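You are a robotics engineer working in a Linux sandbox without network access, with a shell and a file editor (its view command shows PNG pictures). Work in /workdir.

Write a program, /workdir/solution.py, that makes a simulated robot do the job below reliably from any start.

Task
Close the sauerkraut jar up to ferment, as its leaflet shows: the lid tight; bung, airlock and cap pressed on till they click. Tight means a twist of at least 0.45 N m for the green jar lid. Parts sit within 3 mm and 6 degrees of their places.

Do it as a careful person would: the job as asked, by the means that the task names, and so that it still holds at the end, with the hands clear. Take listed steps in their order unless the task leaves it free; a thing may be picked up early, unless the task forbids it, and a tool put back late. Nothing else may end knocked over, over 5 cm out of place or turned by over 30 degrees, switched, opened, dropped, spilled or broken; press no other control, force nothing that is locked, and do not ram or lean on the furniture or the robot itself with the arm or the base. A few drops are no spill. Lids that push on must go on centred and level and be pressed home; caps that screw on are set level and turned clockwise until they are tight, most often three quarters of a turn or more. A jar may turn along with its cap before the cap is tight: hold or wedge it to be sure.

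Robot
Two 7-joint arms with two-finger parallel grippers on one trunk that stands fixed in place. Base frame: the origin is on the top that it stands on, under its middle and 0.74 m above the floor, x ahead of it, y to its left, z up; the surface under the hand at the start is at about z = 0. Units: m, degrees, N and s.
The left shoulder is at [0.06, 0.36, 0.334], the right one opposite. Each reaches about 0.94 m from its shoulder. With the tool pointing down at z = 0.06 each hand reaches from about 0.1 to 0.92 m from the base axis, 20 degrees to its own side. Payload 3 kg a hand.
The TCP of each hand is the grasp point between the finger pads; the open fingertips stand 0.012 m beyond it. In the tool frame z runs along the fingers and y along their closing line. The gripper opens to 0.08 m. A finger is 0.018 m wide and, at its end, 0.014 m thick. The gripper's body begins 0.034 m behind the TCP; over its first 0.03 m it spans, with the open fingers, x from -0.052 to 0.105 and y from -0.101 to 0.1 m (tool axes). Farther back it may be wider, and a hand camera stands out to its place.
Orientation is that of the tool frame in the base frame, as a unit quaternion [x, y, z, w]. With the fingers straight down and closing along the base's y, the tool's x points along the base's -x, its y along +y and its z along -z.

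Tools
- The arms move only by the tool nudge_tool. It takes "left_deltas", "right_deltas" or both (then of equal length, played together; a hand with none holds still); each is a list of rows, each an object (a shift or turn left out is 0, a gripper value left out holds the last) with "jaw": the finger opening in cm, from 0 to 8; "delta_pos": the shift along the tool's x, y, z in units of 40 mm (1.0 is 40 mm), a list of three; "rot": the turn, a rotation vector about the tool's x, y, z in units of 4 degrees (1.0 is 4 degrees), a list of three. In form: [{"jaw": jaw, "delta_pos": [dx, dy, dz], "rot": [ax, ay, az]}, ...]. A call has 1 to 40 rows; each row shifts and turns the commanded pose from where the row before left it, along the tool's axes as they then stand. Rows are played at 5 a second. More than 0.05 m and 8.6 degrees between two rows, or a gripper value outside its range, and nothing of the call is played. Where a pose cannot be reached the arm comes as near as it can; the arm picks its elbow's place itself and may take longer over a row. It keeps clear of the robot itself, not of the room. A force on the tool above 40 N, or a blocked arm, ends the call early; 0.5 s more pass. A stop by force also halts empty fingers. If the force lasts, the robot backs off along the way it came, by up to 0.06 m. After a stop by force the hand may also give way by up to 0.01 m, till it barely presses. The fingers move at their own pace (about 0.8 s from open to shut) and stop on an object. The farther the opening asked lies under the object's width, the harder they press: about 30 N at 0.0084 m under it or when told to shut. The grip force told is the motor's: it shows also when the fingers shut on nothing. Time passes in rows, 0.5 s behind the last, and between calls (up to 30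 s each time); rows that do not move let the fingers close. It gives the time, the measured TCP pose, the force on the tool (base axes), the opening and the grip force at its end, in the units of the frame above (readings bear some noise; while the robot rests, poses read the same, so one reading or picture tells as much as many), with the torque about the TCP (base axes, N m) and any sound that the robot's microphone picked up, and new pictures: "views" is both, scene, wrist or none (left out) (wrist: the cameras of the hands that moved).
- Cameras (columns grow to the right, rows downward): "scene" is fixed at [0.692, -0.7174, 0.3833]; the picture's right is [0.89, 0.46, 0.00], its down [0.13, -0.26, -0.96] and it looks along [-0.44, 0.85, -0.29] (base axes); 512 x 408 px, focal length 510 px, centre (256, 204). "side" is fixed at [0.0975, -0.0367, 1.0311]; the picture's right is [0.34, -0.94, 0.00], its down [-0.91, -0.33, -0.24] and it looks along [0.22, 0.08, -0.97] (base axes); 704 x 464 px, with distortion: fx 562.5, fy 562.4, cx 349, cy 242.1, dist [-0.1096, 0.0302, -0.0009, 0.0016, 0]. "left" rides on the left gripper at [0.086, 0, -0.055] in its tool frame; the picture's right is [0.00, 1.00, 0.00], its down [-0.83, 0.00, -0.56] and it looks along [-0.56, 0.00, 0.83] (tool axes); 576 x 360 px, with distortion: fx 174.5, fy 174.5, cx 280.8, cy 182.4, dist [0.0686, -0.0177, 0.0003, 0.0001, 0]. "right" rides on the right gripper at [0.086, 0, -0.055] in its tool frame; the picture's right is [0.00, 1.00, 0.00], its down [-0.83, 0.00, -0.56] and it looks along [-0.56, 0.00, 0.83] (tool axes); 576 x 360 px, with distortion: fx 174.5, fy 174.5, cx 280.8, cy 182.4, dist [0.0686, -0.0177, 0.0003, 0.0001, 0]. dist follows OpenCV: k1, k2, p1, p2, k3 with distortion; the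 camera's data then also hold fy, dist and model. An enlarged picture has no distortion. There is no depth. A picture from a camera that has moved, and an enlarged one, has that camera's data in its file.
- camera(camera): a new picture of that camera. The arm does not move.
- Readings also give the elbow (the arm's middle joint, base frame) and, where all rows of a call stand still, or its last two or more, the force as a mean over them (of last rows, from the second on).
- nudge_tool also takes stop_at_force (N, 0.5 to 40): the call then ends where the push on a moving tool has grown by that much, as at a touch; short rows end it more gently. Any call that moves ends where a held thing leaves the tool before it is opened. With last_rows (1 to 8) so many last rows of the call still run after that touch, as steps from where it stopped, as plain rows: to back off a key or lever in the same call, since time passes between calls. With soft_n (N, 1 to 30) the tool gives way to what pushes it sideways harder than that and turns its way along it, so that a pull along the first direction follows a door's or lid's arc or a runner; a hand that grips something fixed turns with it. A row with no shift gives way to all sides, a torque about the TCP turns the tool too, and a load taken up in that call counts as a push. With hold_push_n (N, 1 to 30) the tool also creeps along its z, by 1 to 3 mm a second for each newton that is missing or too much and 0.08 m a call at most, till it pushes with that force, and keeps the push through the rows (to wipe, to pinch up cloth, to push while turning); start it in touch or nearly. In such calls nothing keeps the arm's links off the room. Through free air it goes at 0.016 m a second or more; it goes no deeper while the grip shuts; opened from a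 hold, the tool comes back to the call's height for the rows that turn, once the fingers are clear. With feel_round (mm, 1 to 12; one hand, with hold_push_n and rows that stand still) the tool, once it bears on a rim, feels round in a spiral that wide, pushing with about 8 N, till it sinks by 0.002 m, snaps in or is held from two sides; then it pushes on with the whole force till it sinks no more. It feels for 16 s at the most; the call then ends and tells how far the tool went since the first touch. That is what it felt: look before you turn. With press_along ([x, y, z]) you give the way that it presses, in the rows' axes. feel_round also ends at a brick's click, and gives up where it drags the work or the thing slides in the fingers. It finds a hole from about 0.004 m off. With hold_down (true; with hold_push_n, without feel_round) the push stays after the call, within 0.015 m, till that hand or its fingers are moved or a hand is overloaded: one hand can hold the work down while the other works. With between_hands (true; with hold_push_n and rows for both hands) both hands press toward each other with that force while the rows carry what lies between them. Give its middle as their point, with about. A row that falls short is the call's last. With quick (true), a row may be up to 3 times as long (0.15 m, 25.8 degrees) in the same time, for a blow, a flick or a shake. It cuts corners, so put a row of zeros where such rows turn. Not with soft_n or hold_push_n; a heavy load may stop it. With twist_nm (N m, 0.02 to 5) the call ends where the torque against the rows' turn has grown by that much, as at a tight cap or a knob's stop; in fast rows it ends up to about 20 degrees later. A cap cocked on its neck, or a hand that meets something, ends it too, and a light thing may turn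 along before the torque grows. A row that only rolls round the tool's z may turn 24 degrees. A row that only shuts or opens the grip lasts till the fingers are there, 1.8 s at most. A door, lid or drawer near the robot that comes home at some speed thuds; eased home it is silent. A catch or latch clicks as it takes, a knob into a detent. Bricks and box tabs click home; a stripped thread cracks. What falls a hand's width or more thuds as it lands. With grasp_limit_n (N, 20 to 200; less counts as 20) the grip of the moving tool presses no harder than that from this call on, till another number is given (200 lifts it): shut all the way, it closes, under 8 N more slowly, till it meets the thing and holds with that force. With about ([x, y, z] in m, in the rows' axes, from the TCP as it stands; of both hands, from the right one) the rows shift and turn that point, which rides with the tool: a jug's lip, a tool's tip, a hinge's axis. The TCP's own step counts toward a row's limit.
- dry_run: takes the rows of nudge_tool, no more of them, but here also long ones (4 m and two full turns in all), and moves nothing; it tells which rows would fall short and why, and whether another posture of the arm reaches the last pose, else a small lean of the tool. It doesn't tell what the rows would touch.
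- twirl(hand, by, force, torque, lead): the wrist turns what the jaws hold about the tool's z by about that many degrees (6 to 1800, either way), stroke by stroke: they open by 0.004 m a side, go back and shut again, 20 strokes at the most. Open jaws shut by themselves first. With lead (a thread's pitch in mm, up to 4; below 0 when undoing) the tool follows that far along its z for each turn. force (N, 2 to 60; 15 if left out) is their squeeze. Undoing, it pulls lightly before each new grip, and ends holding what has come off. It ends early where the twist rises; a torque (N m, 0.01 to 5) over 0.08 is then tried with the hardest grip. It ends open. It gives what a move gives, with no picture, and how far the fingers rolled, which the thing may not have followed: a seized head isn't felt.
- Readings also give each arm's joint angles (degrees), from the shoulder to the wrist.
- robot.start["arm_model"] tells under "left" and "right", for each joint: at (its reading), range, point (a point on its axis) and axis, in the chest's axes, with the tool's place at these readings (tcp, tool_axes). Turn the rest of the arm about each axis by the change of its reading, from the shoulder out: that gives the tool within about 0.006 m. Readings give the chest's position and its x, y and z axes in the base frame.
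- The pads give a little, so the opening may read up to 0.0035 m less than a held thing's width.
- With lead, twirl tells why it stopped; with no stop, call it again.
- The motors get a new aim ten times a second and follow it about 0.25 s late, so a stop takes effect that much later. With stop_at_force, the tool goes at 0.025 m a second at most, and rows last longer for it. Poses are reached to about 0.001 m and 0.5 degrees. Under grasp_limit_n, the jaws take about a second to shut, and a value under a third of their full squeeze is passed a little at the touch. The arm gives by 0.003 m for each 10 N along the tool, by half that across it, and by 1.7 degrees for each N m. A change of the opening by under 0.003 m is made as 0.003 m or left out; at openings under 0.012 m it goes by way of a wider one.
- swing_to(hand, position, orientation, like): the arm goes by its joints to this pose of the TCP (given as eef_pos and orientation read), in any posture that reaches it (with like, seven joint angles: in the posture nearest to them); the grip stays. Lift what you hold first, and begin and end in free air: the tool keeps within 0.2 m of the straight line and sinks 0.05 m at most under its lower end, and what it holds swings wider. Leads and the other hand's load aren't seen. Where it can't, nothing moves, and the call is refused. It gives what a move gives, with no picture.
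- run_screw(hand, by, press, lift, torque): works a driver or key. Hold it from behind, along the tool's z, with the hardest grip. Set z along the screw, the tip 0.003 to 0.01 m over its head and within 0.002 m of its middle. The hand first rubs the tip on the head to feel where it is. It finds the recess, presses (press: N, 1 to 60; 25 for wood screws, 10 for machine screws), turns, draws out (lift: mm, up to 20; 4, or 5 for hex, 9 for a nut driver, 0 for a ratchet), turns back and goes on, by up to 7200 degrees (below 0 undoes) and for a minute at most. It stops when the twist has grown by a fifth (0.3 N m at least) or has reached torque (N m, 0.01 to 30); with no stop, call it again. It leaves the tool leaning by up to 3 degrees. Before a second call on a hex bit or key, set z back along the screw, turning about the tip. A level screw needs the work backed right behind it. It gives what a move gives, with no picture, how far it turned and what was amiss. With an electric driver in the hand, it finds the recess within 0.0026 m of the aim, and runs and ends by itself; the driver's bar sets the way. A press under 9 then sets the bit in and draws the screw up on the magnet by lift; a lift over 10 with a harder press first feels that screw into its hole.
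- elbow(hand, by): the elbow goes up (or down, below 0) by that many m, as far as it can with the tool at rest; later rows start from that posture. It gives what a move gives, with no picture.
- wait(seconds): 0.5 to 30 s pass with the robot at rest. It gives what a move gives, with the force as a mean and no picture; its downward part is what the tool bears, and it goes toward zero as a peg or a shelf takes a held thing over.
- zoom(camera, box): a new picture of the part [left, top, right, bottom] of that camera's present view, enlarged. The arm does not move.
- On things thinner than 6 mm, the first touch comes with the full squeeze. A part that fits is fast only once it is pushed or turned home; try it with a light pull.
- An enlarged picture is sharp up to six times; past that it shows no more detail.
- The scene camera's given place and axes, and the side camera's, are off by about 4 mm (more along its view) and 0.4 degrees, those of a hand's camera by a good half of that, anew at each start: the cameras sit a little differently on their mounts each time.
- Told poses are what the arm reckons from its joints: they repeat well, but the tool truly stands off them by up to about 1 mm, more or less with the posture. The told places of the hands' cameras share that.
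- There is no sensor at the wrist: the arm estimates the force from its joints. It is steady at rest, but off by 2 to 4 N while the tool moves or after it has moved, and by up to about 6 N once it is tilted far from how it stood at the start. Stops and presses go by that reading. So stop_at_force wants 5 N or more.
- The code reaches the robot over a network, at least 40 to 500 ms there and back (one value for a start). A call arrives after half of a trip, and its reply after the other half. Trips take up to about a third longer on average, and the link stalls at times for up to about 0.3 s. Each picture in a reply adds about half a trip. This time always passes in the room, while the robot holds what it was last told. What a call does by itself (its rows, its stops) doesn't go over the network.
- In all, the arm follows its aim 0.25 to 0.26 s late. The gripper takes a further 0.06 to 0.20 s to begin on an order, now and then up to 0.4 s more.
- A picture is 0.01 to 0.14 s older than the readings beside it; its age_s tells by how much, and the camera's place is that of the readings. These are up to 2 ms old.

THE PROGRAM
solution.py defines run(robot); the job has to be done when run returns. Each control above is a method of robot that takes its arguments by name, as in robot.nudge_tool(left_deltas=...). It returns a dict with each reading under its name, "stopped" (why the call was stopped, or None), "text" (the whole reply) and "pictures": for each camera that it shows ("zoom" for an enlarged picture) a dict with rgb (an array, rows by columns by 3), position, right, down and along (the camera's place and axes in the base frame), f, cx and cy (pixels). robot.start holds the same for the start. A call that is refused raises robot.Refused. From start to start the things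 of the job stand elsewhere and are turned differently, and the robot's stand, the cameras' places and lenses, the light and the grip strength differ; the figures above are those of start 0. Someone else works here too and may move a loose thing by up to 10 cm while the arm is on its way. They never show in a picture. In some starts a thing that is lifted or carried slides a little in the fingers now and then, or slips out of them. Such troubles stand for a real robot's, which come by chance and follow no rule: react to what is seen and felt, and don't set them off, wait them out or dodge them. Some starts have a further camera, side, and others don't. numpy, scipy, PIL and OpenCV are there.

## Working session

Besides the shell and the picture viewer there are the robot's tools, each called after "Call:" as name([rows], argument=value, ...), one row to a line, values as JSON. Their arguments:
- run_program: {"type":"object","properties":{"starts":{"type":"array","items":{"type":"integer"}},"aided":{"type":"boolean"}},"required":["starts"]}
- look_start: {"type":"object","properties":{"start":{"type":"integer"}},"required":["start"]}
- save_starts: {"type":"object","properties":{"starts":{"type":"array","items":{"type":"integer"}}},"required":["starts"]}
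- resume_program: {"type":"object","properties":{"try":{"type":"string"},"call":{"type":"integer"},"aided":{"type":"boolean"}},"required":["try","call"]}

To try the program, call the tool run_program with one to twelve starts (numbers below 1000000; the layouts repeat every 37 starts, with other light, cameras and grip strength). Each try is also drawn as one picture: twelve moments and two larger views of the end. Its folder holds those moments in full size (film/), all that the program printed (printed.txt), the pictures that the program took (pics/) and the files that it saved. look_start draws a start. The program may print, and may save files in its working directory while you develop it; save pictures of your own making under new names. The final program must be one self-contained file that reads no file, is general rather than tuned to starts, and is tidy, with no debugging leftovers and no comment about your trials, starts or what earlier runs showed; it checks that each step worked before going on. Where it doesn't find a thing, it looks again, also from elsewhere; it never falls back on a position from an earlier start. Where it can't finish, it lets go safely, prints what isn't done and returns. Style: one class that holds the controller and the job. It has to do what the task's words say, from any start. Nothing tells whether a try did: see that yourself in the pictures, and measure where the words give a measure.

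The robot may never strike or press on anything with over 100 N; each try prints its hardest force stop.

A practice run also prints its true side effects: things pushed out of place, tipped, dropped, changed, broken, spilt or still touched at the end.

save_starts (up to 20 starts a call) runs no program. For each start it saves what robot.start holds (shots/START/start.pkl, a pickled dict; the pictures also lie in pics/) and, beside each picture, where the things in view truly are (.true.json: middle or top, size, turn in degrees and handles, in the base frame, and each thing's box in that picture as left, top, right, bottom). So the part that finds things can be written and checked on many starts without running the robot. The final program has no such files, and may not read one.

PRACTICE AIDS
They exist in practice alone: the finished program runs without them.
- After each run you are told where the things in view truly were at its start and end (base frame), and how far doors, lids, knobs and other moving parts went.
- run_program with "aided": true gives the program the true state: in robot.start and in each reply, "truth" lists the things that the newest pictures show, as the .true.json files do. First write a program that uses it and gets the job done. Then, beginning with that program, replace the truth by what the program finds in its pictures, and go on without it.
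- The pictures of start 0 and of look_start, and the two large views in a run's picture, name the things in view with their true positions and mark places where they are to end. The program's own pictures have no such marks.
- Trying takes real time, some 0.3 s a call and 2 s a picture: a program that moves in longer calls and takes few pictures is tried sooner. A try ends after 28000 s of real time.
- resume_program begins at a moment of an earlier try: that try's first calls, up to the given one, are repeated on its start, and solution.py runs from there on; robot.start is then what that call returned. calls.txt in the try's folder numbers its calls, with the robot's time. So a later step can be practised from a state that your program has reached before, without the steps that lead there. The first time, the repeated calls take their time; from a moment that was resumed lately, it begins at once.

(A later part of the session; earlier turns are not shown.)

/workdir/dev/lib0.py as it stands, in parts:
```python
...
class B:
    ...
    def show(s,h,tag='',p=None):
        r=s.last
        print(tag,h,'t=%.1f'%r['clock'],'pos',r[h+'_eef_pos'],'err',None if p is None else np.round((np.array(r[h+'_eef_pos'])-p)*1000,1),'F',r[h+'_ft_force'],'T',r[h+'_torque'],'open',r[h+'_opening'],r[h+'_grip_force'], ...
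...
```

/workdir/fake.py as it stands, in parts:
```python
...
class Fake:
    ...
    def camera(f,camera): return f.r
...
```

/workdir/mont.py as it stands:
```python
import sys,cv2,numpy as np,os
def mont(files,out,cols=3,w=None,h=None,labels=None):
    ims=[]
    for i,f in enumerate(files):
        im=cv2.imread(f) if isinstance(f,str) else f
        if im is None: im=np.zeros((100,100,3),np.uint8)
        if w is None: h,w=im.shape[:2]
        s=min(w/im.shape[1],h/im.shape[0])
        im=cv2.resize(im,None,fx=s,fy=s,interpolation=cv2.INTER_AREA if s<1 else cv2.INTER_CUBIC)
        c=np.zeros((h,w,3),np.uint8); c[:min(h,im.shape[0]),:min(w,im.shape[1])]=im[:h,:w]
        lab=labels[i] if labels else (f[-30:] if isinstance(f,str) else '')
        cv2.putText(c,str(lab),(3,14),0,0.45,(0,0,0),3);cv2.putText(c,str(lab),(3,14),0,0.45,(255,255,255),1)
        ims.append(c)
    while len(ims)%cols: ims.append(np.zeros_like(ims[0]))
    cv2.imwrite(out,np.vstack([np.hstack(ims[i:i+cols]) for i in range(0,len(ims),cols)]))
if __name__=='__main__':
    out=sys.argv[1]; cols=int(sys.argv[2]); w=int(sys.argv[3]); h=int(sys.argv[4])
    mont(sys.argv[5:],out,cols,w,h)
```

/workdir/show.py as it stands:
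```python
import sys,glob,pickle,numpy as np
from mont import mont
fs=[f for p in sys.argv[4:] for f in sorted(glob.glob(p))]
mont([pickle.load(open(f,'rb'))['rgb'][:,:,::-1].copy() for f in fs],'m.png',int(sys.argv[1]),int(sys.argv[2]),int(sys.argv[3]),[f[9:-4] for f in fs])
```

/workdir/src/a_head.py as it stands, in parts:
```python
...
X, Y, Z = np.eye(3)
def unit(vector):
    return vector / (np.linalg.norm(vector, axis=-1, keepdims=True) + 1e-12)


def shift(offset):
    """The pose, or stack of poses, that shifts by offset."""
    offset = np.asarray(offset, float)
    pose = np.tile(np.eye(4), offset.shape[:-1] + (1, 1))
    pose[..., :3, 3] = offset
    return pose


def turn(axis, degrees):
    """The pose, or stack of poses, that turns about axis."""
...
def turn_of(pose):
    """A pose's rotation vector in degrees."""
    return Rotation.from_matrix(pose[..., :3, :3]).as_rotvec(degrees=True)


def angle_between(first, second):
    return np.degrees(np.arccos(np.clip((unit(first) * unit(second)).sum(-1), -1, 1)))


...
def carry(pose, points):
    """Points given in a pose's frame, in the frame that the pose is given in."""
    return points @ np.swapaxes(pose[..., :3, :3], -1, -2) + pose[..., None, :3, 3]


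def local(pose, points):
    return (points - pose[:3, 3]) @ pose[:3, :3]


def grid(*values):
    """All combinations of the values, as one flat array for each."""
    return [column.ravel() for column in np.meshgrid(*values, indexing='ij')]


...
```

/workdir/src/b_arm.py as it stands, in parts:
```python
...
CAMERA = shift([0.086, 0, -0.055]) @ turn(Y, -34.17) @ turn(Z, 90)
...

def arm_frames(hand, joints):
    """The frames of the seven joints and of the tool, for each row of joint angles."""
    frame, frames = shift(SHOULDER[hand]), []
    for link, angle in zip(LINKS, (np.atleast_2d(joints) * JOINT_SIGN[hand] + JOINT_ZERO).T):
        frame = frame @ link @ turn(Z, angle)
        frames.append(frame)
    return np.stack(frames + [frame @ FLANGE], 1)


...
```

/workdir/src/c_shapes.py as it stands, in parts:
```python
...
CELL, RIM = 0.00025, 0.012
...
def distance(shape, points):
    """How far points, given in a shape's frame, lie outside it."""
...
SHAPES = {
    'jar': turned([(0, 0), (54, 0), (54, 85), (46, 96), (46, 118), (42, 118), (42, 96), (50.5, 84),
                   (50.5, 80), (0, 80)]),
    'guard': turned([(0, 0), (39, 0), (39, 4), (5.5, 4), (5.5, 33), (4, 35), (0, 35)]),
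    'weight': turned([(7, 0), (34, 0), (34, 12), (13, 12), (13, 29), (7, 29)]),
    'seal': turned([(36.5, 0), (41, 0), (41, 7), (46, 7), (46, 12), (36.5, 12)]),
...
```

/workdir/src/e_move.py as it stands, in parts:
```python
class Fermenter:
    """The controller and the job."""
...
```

View /workdir/m.png

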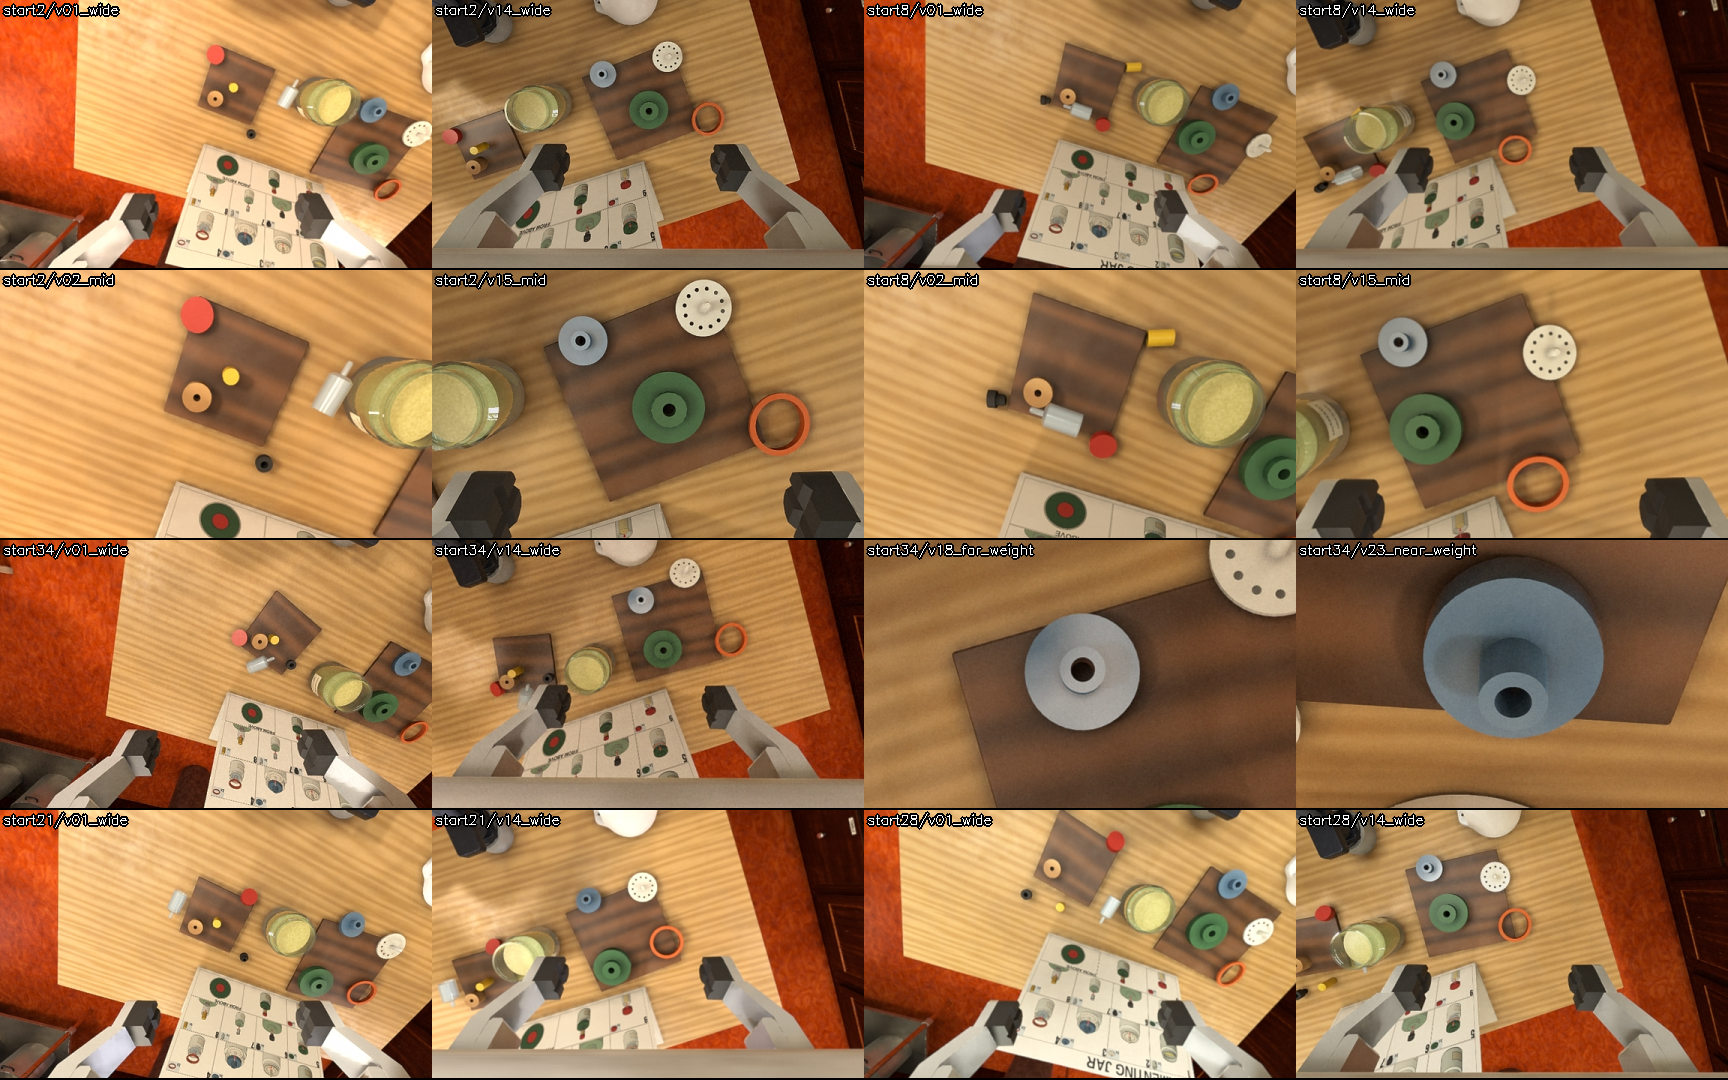

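```bash
cd /workdir && python3 show.py 6 300 187 'runs/014_*/*far_bung*' 'runs/014_*/*near_bung*' 'runs/014_*/*far_body*' 'runs/014_*/*near_body*' 'runs/014_*/*far_bell*' 'runs/014_*/*near_cap*'; cp m.png m2.png; python3 show.py 4 450 280 'runs/014_*/v03*far_jar*' 'runs/014_*/v08*near_jar*'
```

```text
(no output)
```

View /workdir/m2.png

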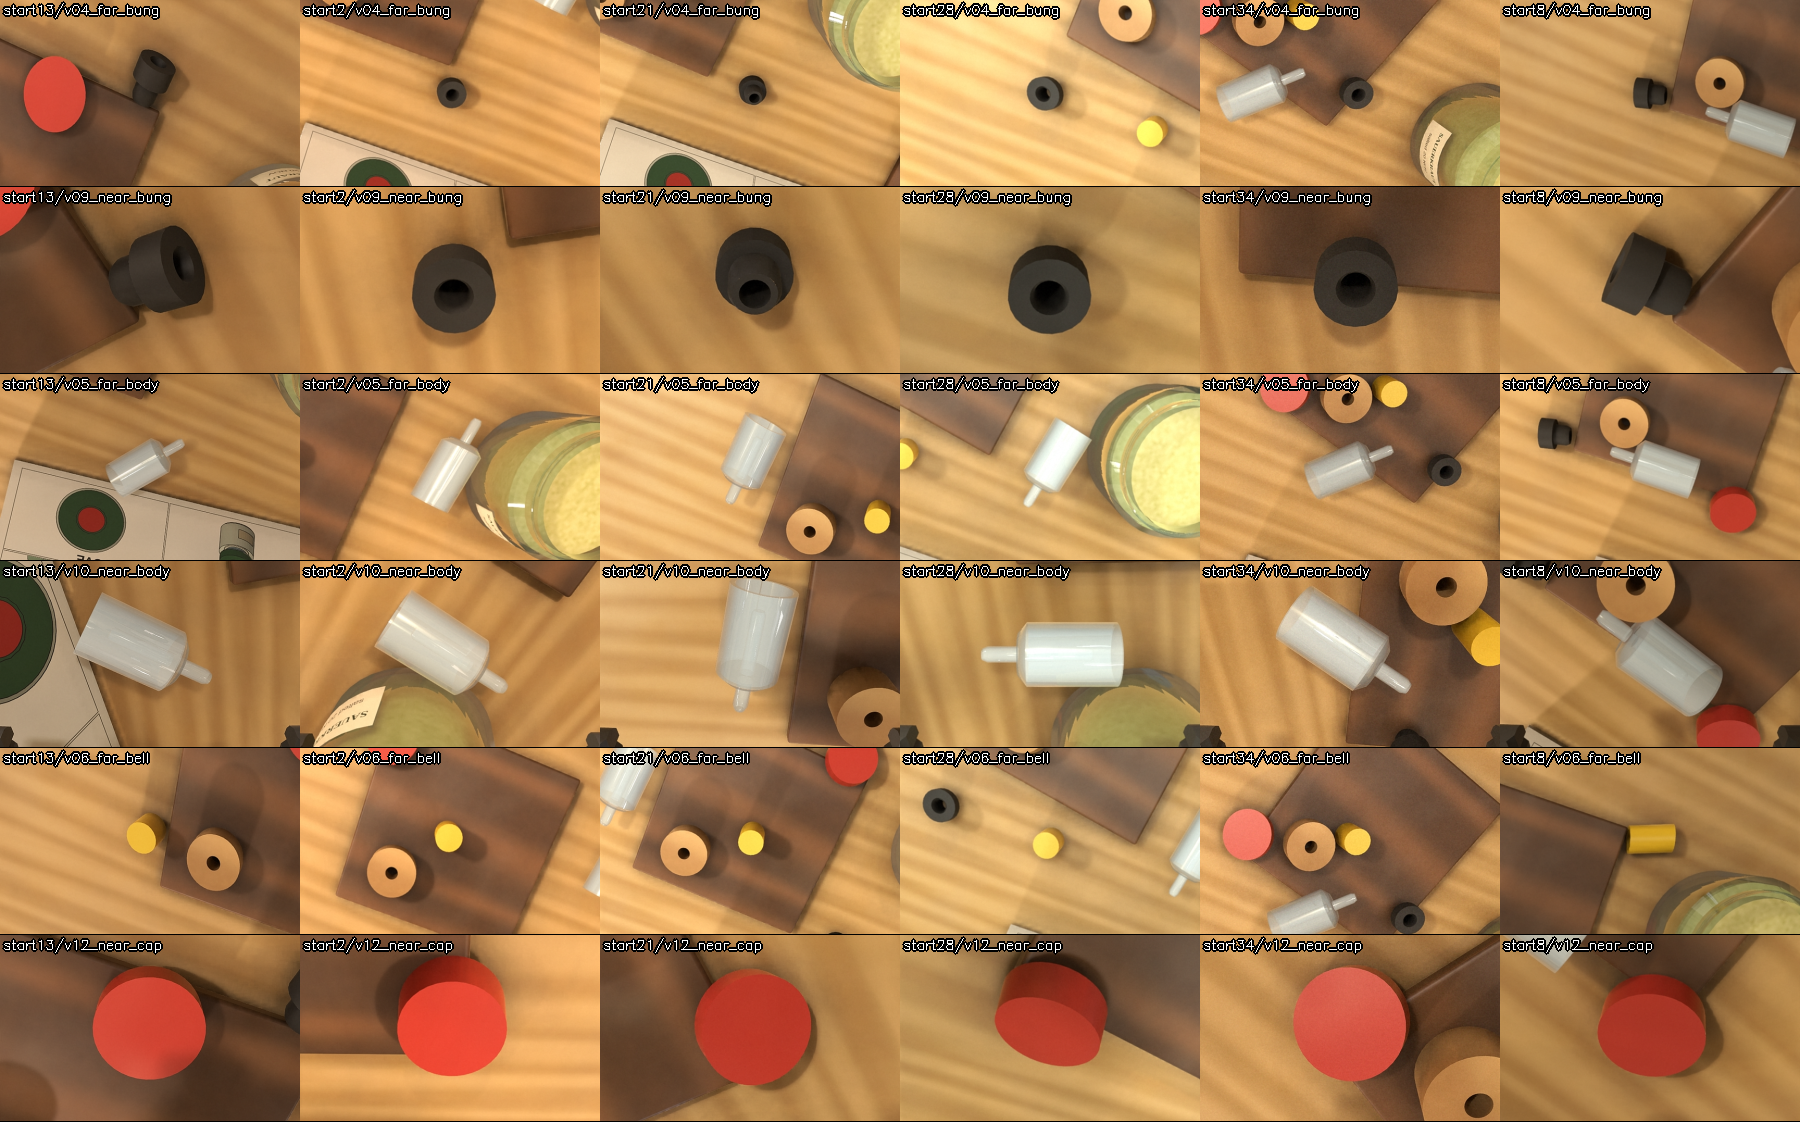

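View /workdir/m.png

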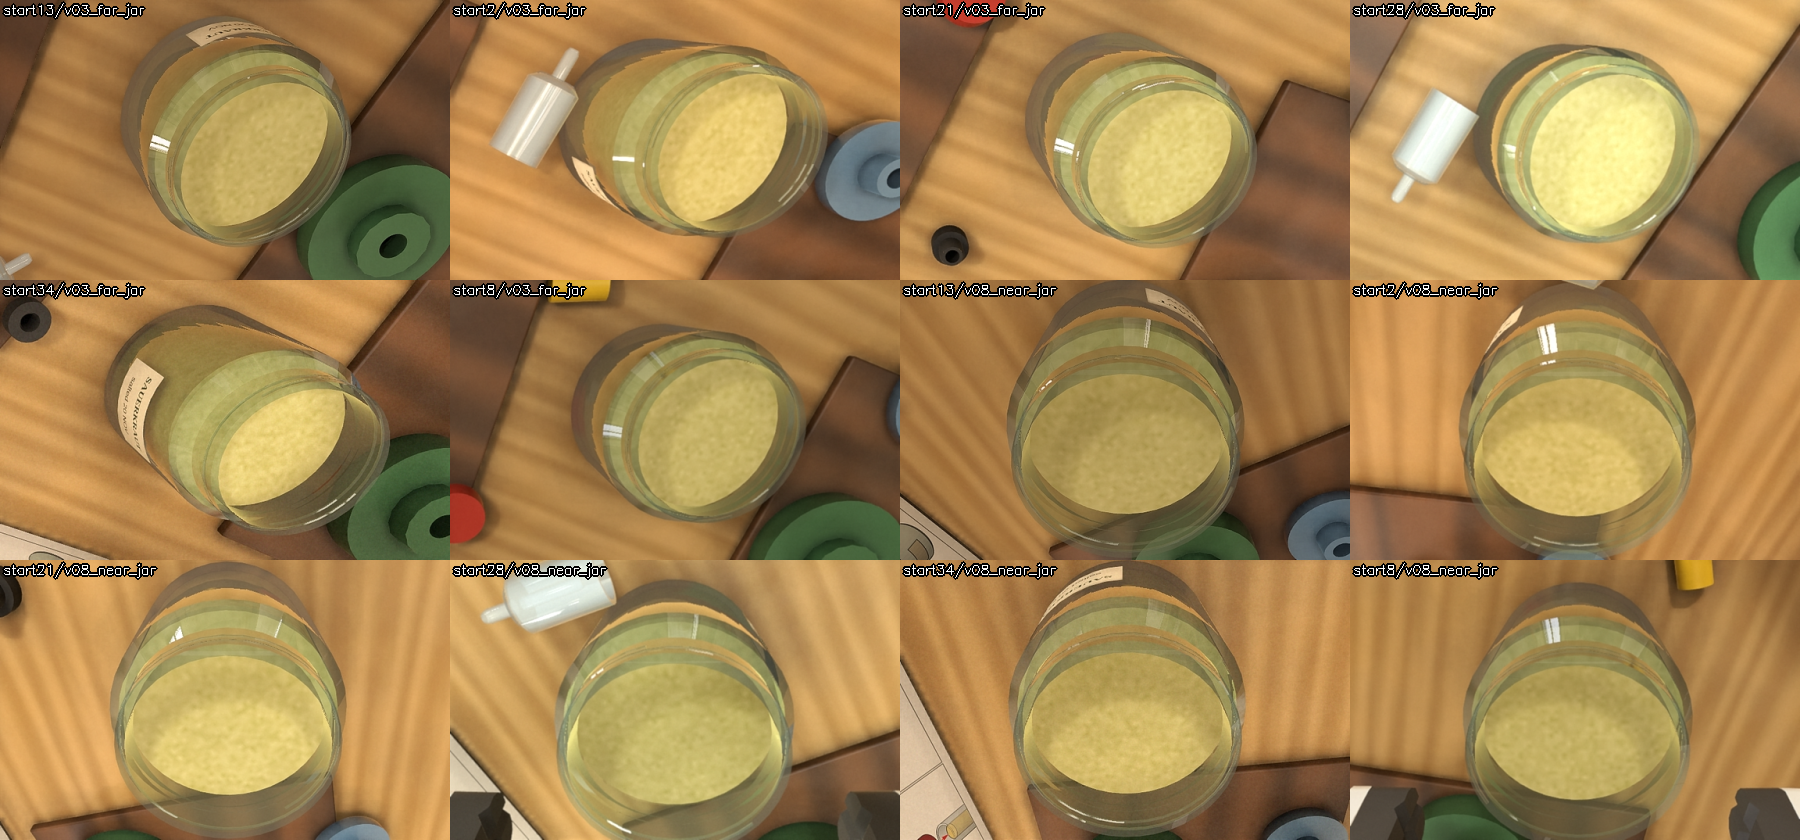

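```bash
cd /workdir && cat > src/d_see.py <<'EOF'
# Pictures.
def project(view, points):
    """Pixels and depths of points."""
    points = local(view.eye, points)
    depth = np.maximum(points[..., 2], 0.005)
    return points[..., :2] / depth[..., None] * view.focal + view.centre, depth


def rays(view, pixels):
    flat = (pixels - view.centre) / view.focal
    return np.insert(flat, 2, 1, -1) @ view.eye[:3, :3].T


def on_level(view, pixels, height):
    """The points at that height that are seen at these pixels."""
    ray, eye = rays(view, pixels), view.eye[:3, 3]
    return eye + ray * (height - eye[2]) / np.minimum(ray[..., 2:], -0.05)


def sample(image, pixels):
    """An image's values at a table of pixels; zero outside it."""
    return cv2.remap(image, np.float32(pixels), None, cv2.INTER_LINEAR)


def edge_field(rgb):
    """Strength and direction of the colour edges, as a vector at twice the normal's angle."""
    smooth = cv2.GaussianBlur(rgb, (0, 0), 1.1)
    level = cv2.GaussianBlur(rgb.mean(-1), (0, 0), 6)[..., None] + 30
    gx, gy = (cv2.Sobel(smooth, -1, *order) / 8 / level for order in ((1, 0), (0, 1)))
    field = np.dstack([(gx * gx - gy * gy).sum(-1), 2 * (gx * gy).sum(-1)])
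    return cv2.GaussianBlur(field, (0, 0), 0.8) / 0.015 ** 2


def edge_normals(view, points, tangents):
    """Pixels, depths and normals of edge points, and the normals at twice their angle."""
    pixels, depth = project(view, points)
    nx, ny = (unit(project(view, points + 1e-4 * tangents)[0] - pixels) @ [[0, 1], [-1, 0]]).T
    return pixels, depth, np.c_[nx, ny], np.c_[nx * nx - ny * ny, 2 * nx * ny]


def nearest_edges(view, points, tangents, reach):
    """For points on a model's edges: the picture's edge within reach pixels across each.

    Gives the way in space in which each point is seen to be off, by how much in metres and in
    pixels, and how clear that edge is."""
    pixels, depth, normals, doubled = edge_normals(view, points, tangents)
    steps = np.arange(-reach - 1, reach + 2)
    field = sample(view.field, pixels[:, None] + steps[:, None] * normals[:, None])
    strength = np.sqrt(np.maximum((field * doubled[:, None]).sum(-1), 0))
    before, here, after = strength[:, :-2], strength[:, 1:-1], strength[:, 2:]
    clear = ((here >= before) & (here > after)) * here / (here + 1)
    best = np.arange(len(points)), (clear * np.exp(-(steps[1:-1] / reach) ** 2)).argmax(1)
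    between = (after - before)[best] / np.maximum(2 * (2 * here - before - after)[best], 1e-6)
    offsets = steps[1:-1][best[1]] + np.clip(between, -0.5, 0.5)
    lean = -(normals * (pixels - view.centre)).sum(1) / view.focal
    ways = np.c_[normals, lean] @ view.eye[:3, :3].T
    return ways, offsets * depth / view.focal, offsets, clear[best]


def wire_edges(segments, count=20):
    """Points and tangents along straight edges."""
    points = np.linspace(segments[:, 0], segments[:, 1], count + 2, axis=1)[:, 1:-1]
    return points.reshape(-1, 3), np.repeat(unit(segments[:, 1] - segments[:, 0]), count, 0)


def round_edges(shape, eye):
    """Points and tangents on the rims and flanks of a solid that are seen from eye."""
    spacing = max(shape.radius, shape.height / 2) / 12
    points, tangents = [], []
    for (r, z), (next_r, next_z) in zip(shape.profile, np.roll(shape.profile, -1, 0)):
        around = np.linspace(0, 2 * np.pi, int(2 * np.pi * r / spacing), endpoint=False)
        points.append(np.c_[r * np.cos(around), r * np.sin(around), z + 0 * around])
        tangents.append(np.c_[-np.sin(around), np.cos(around), 0 * around])
        if next_z > z:
            graze = (r + (next_r - r) / (next_z - z) * (eye[2] - z)) / (np.hypot(*eye[:2]) + 1e-9)
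            for side in (1, -1) if abs(graze) < 1 else ():
                around = np.arctan2(eye[1], eye[0]) + side * np.arccos(graze)
                ends = np.outer([r, next_r], [np.cos(around), np.sin(around), 0])
                ends[:, 2] = z, next_z
                flank = wire_edges(ends[None], int(np.hypot(next_r - r, next_z - z) / spacing))
                points.append(flank[0])
                tangents.append(flank[1])
    points, tangents = np.vstack(points), np.vstack(tangents)
    steps = np.linspace(0.15, 1, 45) ** 2 * np.hypot(2 * shape.radius, shape.height)
    sights = points[:, None] + steps[:, None] * unit(eye - points)[:, None]
    seen = distance(shape, sights).min(1) > -1.2 * CELL
    return points[seen], tangents[seen]


def pad_edges(opening):
    """The edges of the dark finger pads that a hand's own camera sees."""
    corners = np.array(PAD) / 1000 + opening / 2 * Y
    one = corners[[[0, 1], [1, 2], [0, 3], [1, 4], [2, 5]]]
    return wire_edges(np.vstack([one, one * [1, -1, 1]]), 12)


def fit_edges(view, edges, guess, middle, slack, reaches, axes=np.eye(3)):
    """Moves a model from its guessed pose till its edges lie on the picture's.

    edges(pose) gives the points and tangents that show. slack tells how far the model's middle
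    may be off along the axes, and how far it may be turned about them. Gives the pose, and how
    well the picture bears out each point."""
    pose, frame = guess, np.kron(np.eye(2), axes.T)
    stiffness = frame.T @ np.diag(np.r_[slack[:3], np.radians(slack[3:])] ** -2.0) @ frame
    for reach in reaches:
        points, tangents = edges(pose)
        if len(points) < 12:
            return pose, np.zeros(1)
        for _ in range(3):
            pivot = carry(pose, middle[None])[0]
            strayed = np.r_[pivot - carry(guess, middle[None])[0],
                            np.radians(turn_of(pose @ np.linalg.inv(guess)))]
            ways, misses, offsets, clear = nearest_edges(view, points, tangents, reach)
            rows = np.c_[ways, np.cross(points - pivot, ways)]
            pixel = np.linalg.norm(pivot - view.eye[:3, 3]) / view.focal
            step = np.zeros(6)
            for _ in range(3):
                left = (misses - rows @ step) / pixel / max(reach / 2.5, 0.8)
                weights = clear / (1 + left ** 2) ** 2 * 60 / len(points) / (pixel ** 2 + 1e-4 ** 2)
                step = np.linalg.solve(rows.T * weights @ rows + stiffness,
                                       rows.T * weights @ misses - stiffness @ strayed)
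            move = (shift(pivot + step[:3]) @ turn(unit(step[3:]), np.degrees(np.linalg.norm(step[3:])))
                    @ shift(-pivot))
            pose, points, tangents = move @ pose, carry(move, points), tangents @ move[:3, :3].T
    offsets, clear = nearest_edges(view, points, tangents, 2)[2:]
    return pose, np.minimum(clear * 2, 1) * np.exp(-(offsets / 2) ** 2)


EOF
cat >> src/b_arm.py <<'EOF'
EOF
python3 - <<'EOF'
s=open('/workdir/src/b_arm.py').read()
s=s.replace("""

def arm_frames(""","""# Corners of a finger's dark pad, and the boxes of a finger and the palm that hide a camera's view.
PAD = [(9, 8.5, 12), (9, 8.5, -5), (-9, 8.5, -5), (9, 2, 12), (9, 2, -5), (-9, 2, -5)]
BLINDS = [((-10, 10), (-1.5, 15), (-6, 13)), ((-11.5, 11.5), (7, 28), (-22, -5)),
          ((-11.5, 11.5), (11, 28), (-40, -20)), ((-24, 24), (-50, 100), (-45, -33))]


def arm_frames(""",1)
open('/workdir/src/b_arm.py','w').write(s)
EOF
cat > src/f_find.py <<'EOF'
    def view(self, hand, shot):
        rgb = np.float32(shot['rgb'])
        view = SimpleNamespace(hand=hand, eye=self.eye(hand), focal=shot['f'], rgb=rgb,
                               centre=np.array([shot['cx'], shot['cy']]), field=edge_field(rgb),
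                               free=np.ones(rgb.shape[:2], np.float32))
        view.free[:3] = view.free[-3:] = view.free[:, :3] = view.free[:, -3:] = 0
        for box in BLINDS:
            corners = np.transpose(grid(*box)) / 1000 + self.opening(hand) / 2 * Y
            for side in (1, -1):
                pixels = project(view, carry(self.tool(hand), corners * [1, side, 1]))[0]
                cv2.fillConvexPoly(view.free, cv2.convexHull(np.int32(pixels)), 0)
        return view

    def edges(self, view, name, pose):
        """The points and tangents of a thing's edges that would show at that pose."""
        shape, eye = SHAPES[name], view.eye[:3, 3]
        if shape.table is None:
            points, tangents = wire_edges(np.stack([shape.face, np.roll(shape.face, 1, 0)], 1), 40)
        else:
            points, tangents = round_edges(shape, local(pose, eye))
        points, tangents = carry(pose, points), tangents @ pose[:3, :3].T
        sights = points[:, None] + np.arange(0.004, 0.16, 0.004)[:, None] * unit(eye - points)[:, None]
        seen = sample(view.free, project(view, points)[0][None])[0] > 0.99
        for other, place in self.placed().items():
            if other != name and seen.any() and SHAPES[other].table is not None:
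                seen[seen] = distance(SHAPES[other], local(place, sights[seen])).min(1) > -0.0005
        return points[seen], tangents[seen]

    def placed(self):
        """The poses of all things, the one in the hand included."""
        if not self.load:
            return self.poses
        return {**self.poses, self.load.name: self.tool(self.load.hand) @ self.load.pose}

EOF
cat > vis.py <<'EOF'
import glob,pickle,sys,time
exec(''.join(open('/workdir/src/'+f).read() for f in('a_head.py','b_arm.py','c_shapes.py','d_see.py','e_move.py','f_find.py')))
sys.path.insert(0,'/workdir')
from mont import mont
np.set_printoptions(precision=2,suppress=True,linewidth=170)
NAMES={'jar':'sauerkraut jar','guard':'cabbage guard','weight':'stoneware weight','seal':'jar seal','lid':'green jar lid','bung':'rubber bung','body':'airlock body','bell':'airlock bell','cap':'airlock cap','large board':'jar parts board','small board':'airlock board','leaflet':'fermenting jar leaflet'}
class Off(Fermenter):
    def __init__(s):
        Fermenter.__init__(s,SimpleNamespace(start={'pictures':{}})); s.unseen_height=0
    def tool(s,h): return s.d['tool']
    def opening(s,h): return s.d['opening']
    def joints(s,h): return s.d['joints'][h]
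    def open(s,f):
        s.d=pickle.load(open(f,'rb')); return s.view(s.d['hand'],s.d)
def draw(view,pts,sup=None,im=None,z=1):
    im=cv2.resize(np.uint8(view.rgb[:,:,::-1]),None,fx=z,fy=z,interpolation=cv2.INTER_CUBIC) if im is None else im
    for i,p in enumerate(project(view,pts)[0]):
        c=(255,0,255) if sup is None or len(sup)!=len(pts) else ((0,255,0) if sup[i]>0.5 else (255,0,0))
        cv2.circle(im,tuple(np.int32(np.clip((p+0.5)*z-0.5,-9999,9999)*16)),16,c,-1,cv2.LINE_AA,4)
    return im
EOF
cat > t8.py <<'EOF'
from vis import *
ims=[]
for f in sorted(glob.glob('runs/014*/*fingers.pkl')):
    o=Off(); v=o.open(f); T=o.d['tool']; P,D=pad_edges(o.d['opening'])
    ed=lambda p:(carry(p,P),D@p[:3,:3].T)
    p,sup=fit_edges(v,ed,T,np.zeros(3),[.005]*3+[.01]*3,(24,12,6,3))
    print(f[5:],local(T,p[:3,3])*1000,sup.mean().round(2))
    ims.append(draw(v,ed(p)[0],sup))
mont(ims,'m.png',3,576,358)
EOF
python3 t8.py
```

```text
014_start13/v00_fingers.pkl [ 3.14 -0.03 -2.86] 0.61
014_start13/v13_fingers.pkl [ 0.88 -0.46 -4.52] 0.69
014_start2/v00_fingers.pkl [ 1.81  0.32 -3.49] 0.62
014_start2/v13_fingers.pkl [ 5.26  1.13 -2.89] 0.65
014_start21/v00_fingers.pkl [ 2.81  1.02 -2.4 ] 0.74
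014_start21/v13_fingers.pkl [-1.98 -2.3   1.68] 0.71
014_start28/v00_fingers.pkl [ 2.75 -0.07 -1.78] 0.68
014_start28/v13_fingers.pkl [-0.19 -1.3  -4.68] 0.73
014_start34/v00_fingers.pkl [ 4.7   1.55 -2.96] 0.68
014_start34/v13_fingers.pkl [-0.86 -0.41  1.77] 0.64
014_start8/v00_fingers.pkl [-1.42 -0.08  2.41] 0.64
014_start8/v13_fingers.pkl [ 2.17 -0.37 -1.73] 0.67
```

View /workdir/m.png

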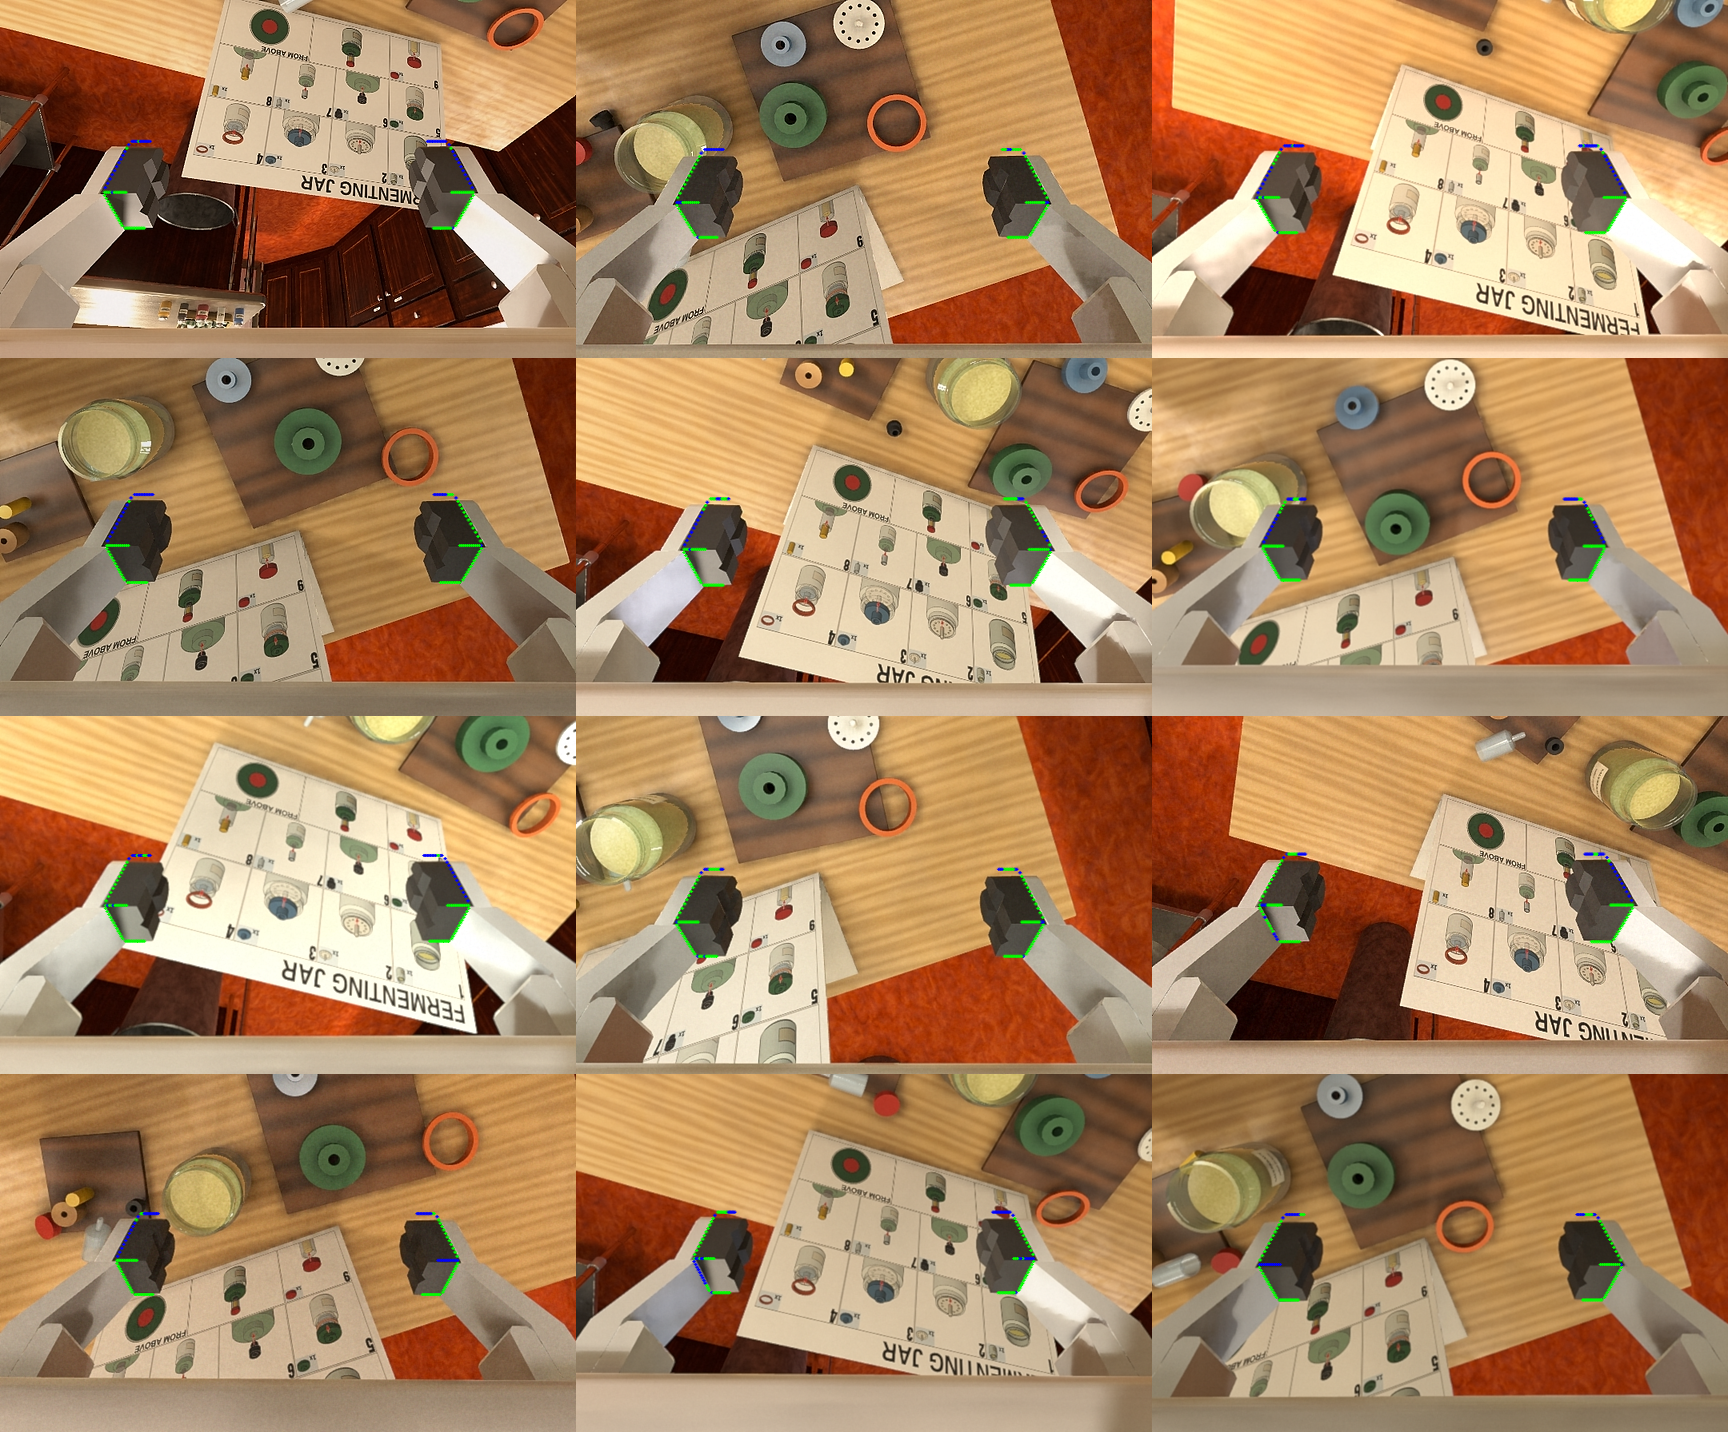

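```bash
cd /workdir && cat >> vis.py <<'EOF'
def truth_poses(d,name):
    t=d['truth'].get(NAMES[name]); sh=SHAPES[name]; c=np.array(t['centre'])
    heads=[0] if t['tilt'] in(0,180) else np.arange(0,360,15 if t['tilt']>45 else 45)
    return [shift(c)@turn(Z,a)@turn(Y,t['tilt'])@shift(-Z*sh.height/2) for a in heads]
def best_fit(o,v,name,guesses,slack=(.003,)*3+(5,5,5),reaches=(14,7,3)):
    sh=SHAPES[name]; mid=Z*sh.height/2
    R=[fit_edges(v,lambda p:o.edges(v,name,p),g,mid,np.array(slack),reaches) for g in guesses]
    return max(R,key=lambda r:(r[1]-0.4).sum())
def finger_mount(run,hand):
    f=glob.glob(run+'/v%s_fingers.pkl'%('00' if hand=='right' else '13'))[0]
    o=Off(); v=o.open(f); T=o.d['tool']; P,D=pad_edges(o.d['opening'])
    p,sup=fit_edges(v,lambda p:(carry(p,P),D@p[:3,:3].T),T,np.zeros(3),[.005]*3+[.01]*3,(24,12,6,3))
    return local(T,p[:3,3])
def crop(im,v,c,rad,z):
    p,dp=project(v,c); r=rad*v.focal/dp*z; p=p*z
    M=np.array([[200/r,0,200-p[0]*200/r],[0,200/r,200-p[1]*200/r]]); return cv2.warpAffine(im,M,(400,400),flags=cv2.INTER_AREA)
EOF
cat > t9.py <<'EOF'
from vis import *
ims=[];L=[]
for f in [f for p in sys.argv[1:] for f in sorted(glob.glob(p))]:
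    o=Off(); d=pickle.load(open(f,'rb')); h=d['hand']; name=d['tag'].split('_')[1]
    o.camera[h]=shift(-(finger_mount(f.rsplit('/',1)[0],h)-[0.0012,0,-0.0012]))@CAMERA
    v=o.open(f); p,sup=best_fit(o,v,name,truth_poses(d,name)); sh=SHAPES[name]
    c=carry(p,Z[None]*sh.height/2)[0]
    print(f[5:],(c-d['truth'][NAMES[name]]['centre'])*1000,'tilt %.1f'%angle_between(p[:3,2],Z),d['truth'][NAMES[name]]['tilt'],sup.mean().round(2),len(sup))
    v.rgb=255*(v.rgb/255)**(0.5 if name=='bung' else 1)
    ims.append(crop(draw(v,o.edges(v,name,p)[0],sup,z=2),v,c,np.hypot(sh.radius,sh.height/2)*1.15,2)); L.append(f[9:-4])
mont(ims,'m.png',4,400,400,L)
EOF
python3 t9.py 'runs/014_start[128]*/*near_bung*' 'runs/014_start[28]/*near_body*'  'runs/014_start2[18]/*near_body*' 'runs/014_start8/*near_[bc][ea]*' 'runs/014_start28/*near_cap*'
```

```text
014_start13/v09_near_bung.pkl [-1.06 -0.97 -0.05] tilt 67.7 68 0.8 219
014_start2/v09_near_bung.pkl [-1.07 -0.76 -0.61] tilt 0.2 0 0.82 205
014_start21/v09_near_bung.pkl [-0.84 -0.45 -0.38] tilt 179.6 180 0.71 243
014_start28/v09_near_bung.pkl [ 1.02  0.25 -0.03] tilt 0.5 0 0.83 205
014_start8/v09_near_bung.pkl [-0.03  0.73 -0.68] tilt 90.1 90 0.79 219
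014_start2/v10_near_body.pkl [ 0.55 -1.24  1.58] tilt 91.7 90 0.77 147
014_start8/v10_near_body.pkl [-1.23  0.23 -0.05] tilt 88.8 90 0.73 120
014_start21/v10_near_body.pkl [-0.67 -0.52  0.35] tilt 90.0 90 0.83 144
014_start28/v10_near_body.pkl [0.18 0.67 0.87] tilt 90.6 90 0.84 103
014_start8/v11_near_bell.pkl [-1.06 -0.29  0.75] tilt 88.0 89 0.82 152
014_start8/v12_near_cap.pkl [-1.05  0.85 -0.16] tilt 15.4 15 0.98 125
014_start28/v12_near_cap.pkl [1.77 0.01 0.1 ] tilt 21.9 22 0.96 126
```

View /workdir/m.png

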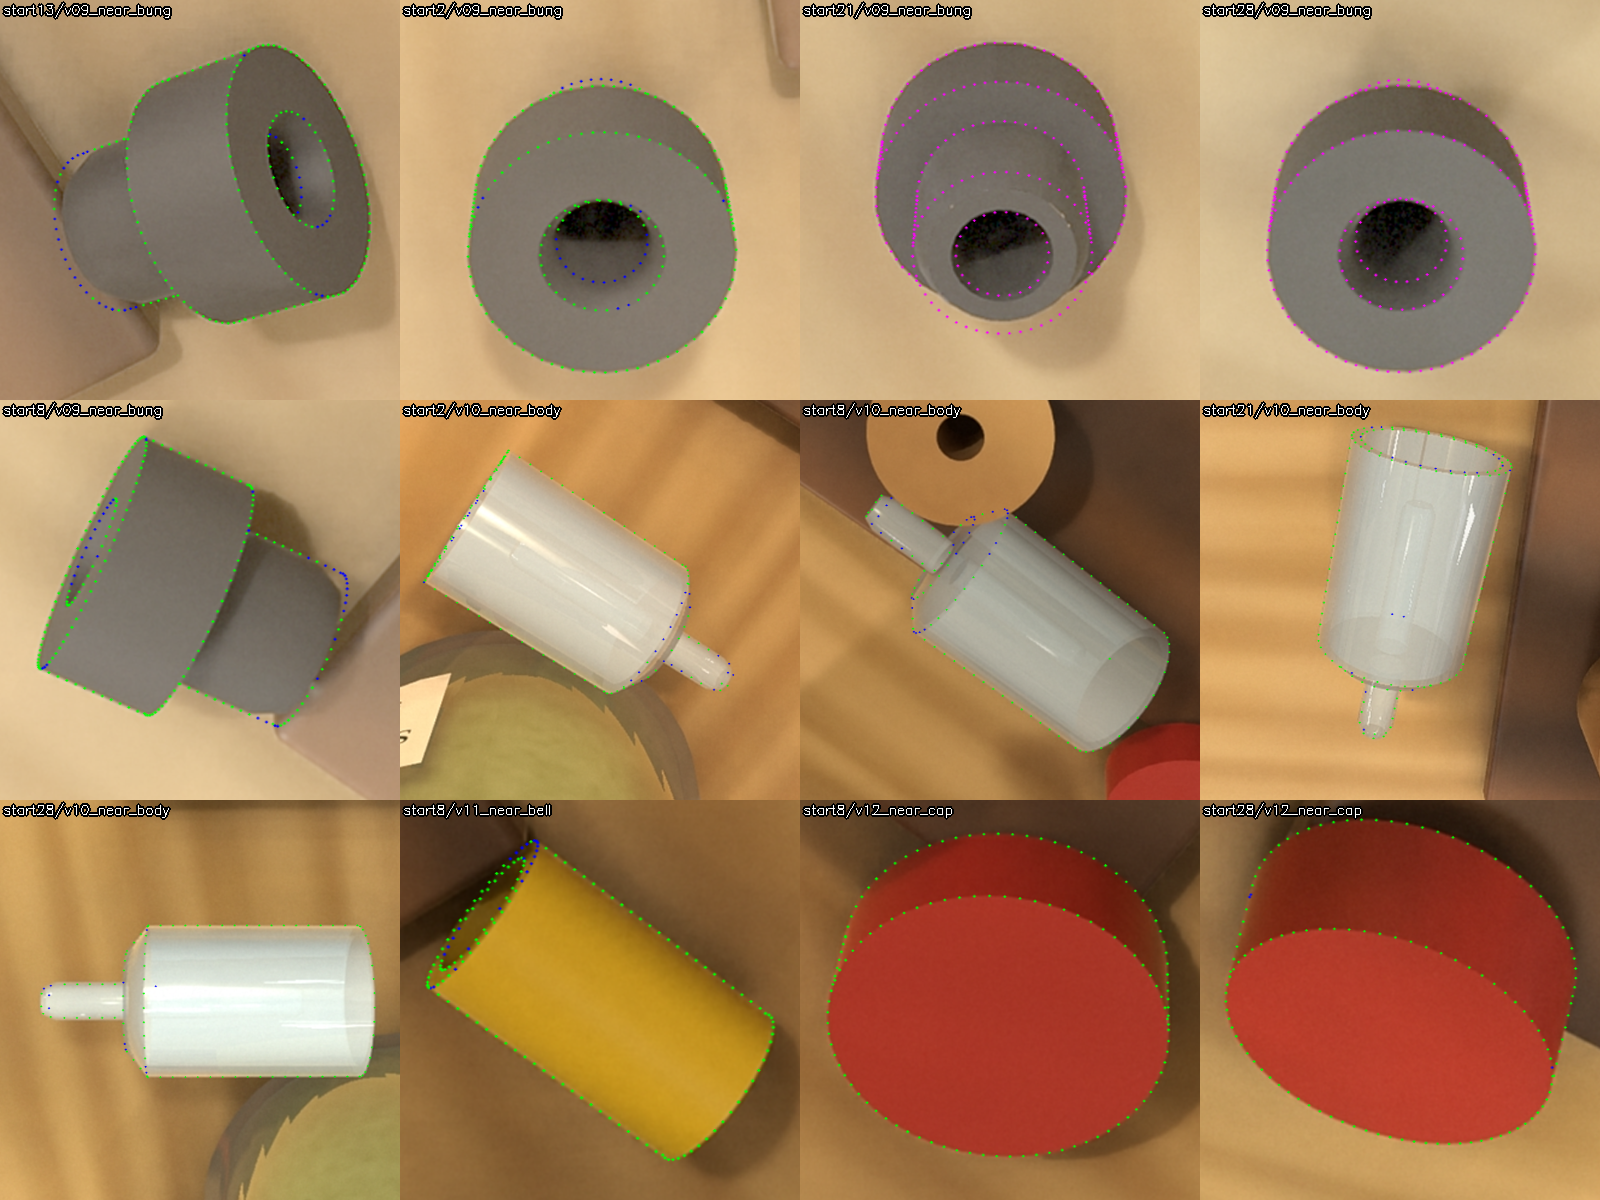

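```bash
cd /workdir && python3 t9.py 'runs/014_start[28]/*near_[gwsl]*' 'runs/014_start[28]/v08*near_jar*' 'runs/014_start3*/v03*far_jar*' 'runs/014_start21/v16*far_jar*'
```

```text
014_start2/v22_near_guard.pkl [ 1.85  0.04 -0.32] tilt 0.4 0 0.76 116
014_start2/v23_near_weight.pkl [ 1.48  0.01 -0.72] tilt 0.1 0 0.88 173
014_start2/v24_near_seal.pkl [0.71 1.21 1.21] tilt 6.1 8 0.56 175
014_start2/v25_near_lid.pkl [ 0.87  0.8  -0.7 ] tilt 0.3 0 0.84 172
014_start8/v22_near_guard.pkl [0.17 1.46 0.34] tilt 10.8 11 0.75 130
014_start8/v23_near_weight.pkl [ 1.6   0.44 -0.24] tilt 0.4 0 0.85 179
014_start8/v24_near_seal.pkl [0.3  0.72 0.04] tilt 9.1 9 0.66 199
014_start8/v25_near_lid.pkl [ 0.52  0.89 -0.68] tilt 0.4 0 0.85 176
014_start2/v08_near_jar.pkl [-0.36 -1.84 -0.24] tilt 0.4 0 0.58 289
014_start8/v08_near_jar.pkl [-1.07 -0.31 -0.36] tilt 0.4 0 0.62 287
014_start34/v03_far_jar.pkl [-0.31  2.63 -2.57] tilt 0.7 0 0.58 325
014_start21/v16_far_jar.pkl [-1.17 -4.83 -2.69] tilt 0.8 0 0.57 210
```

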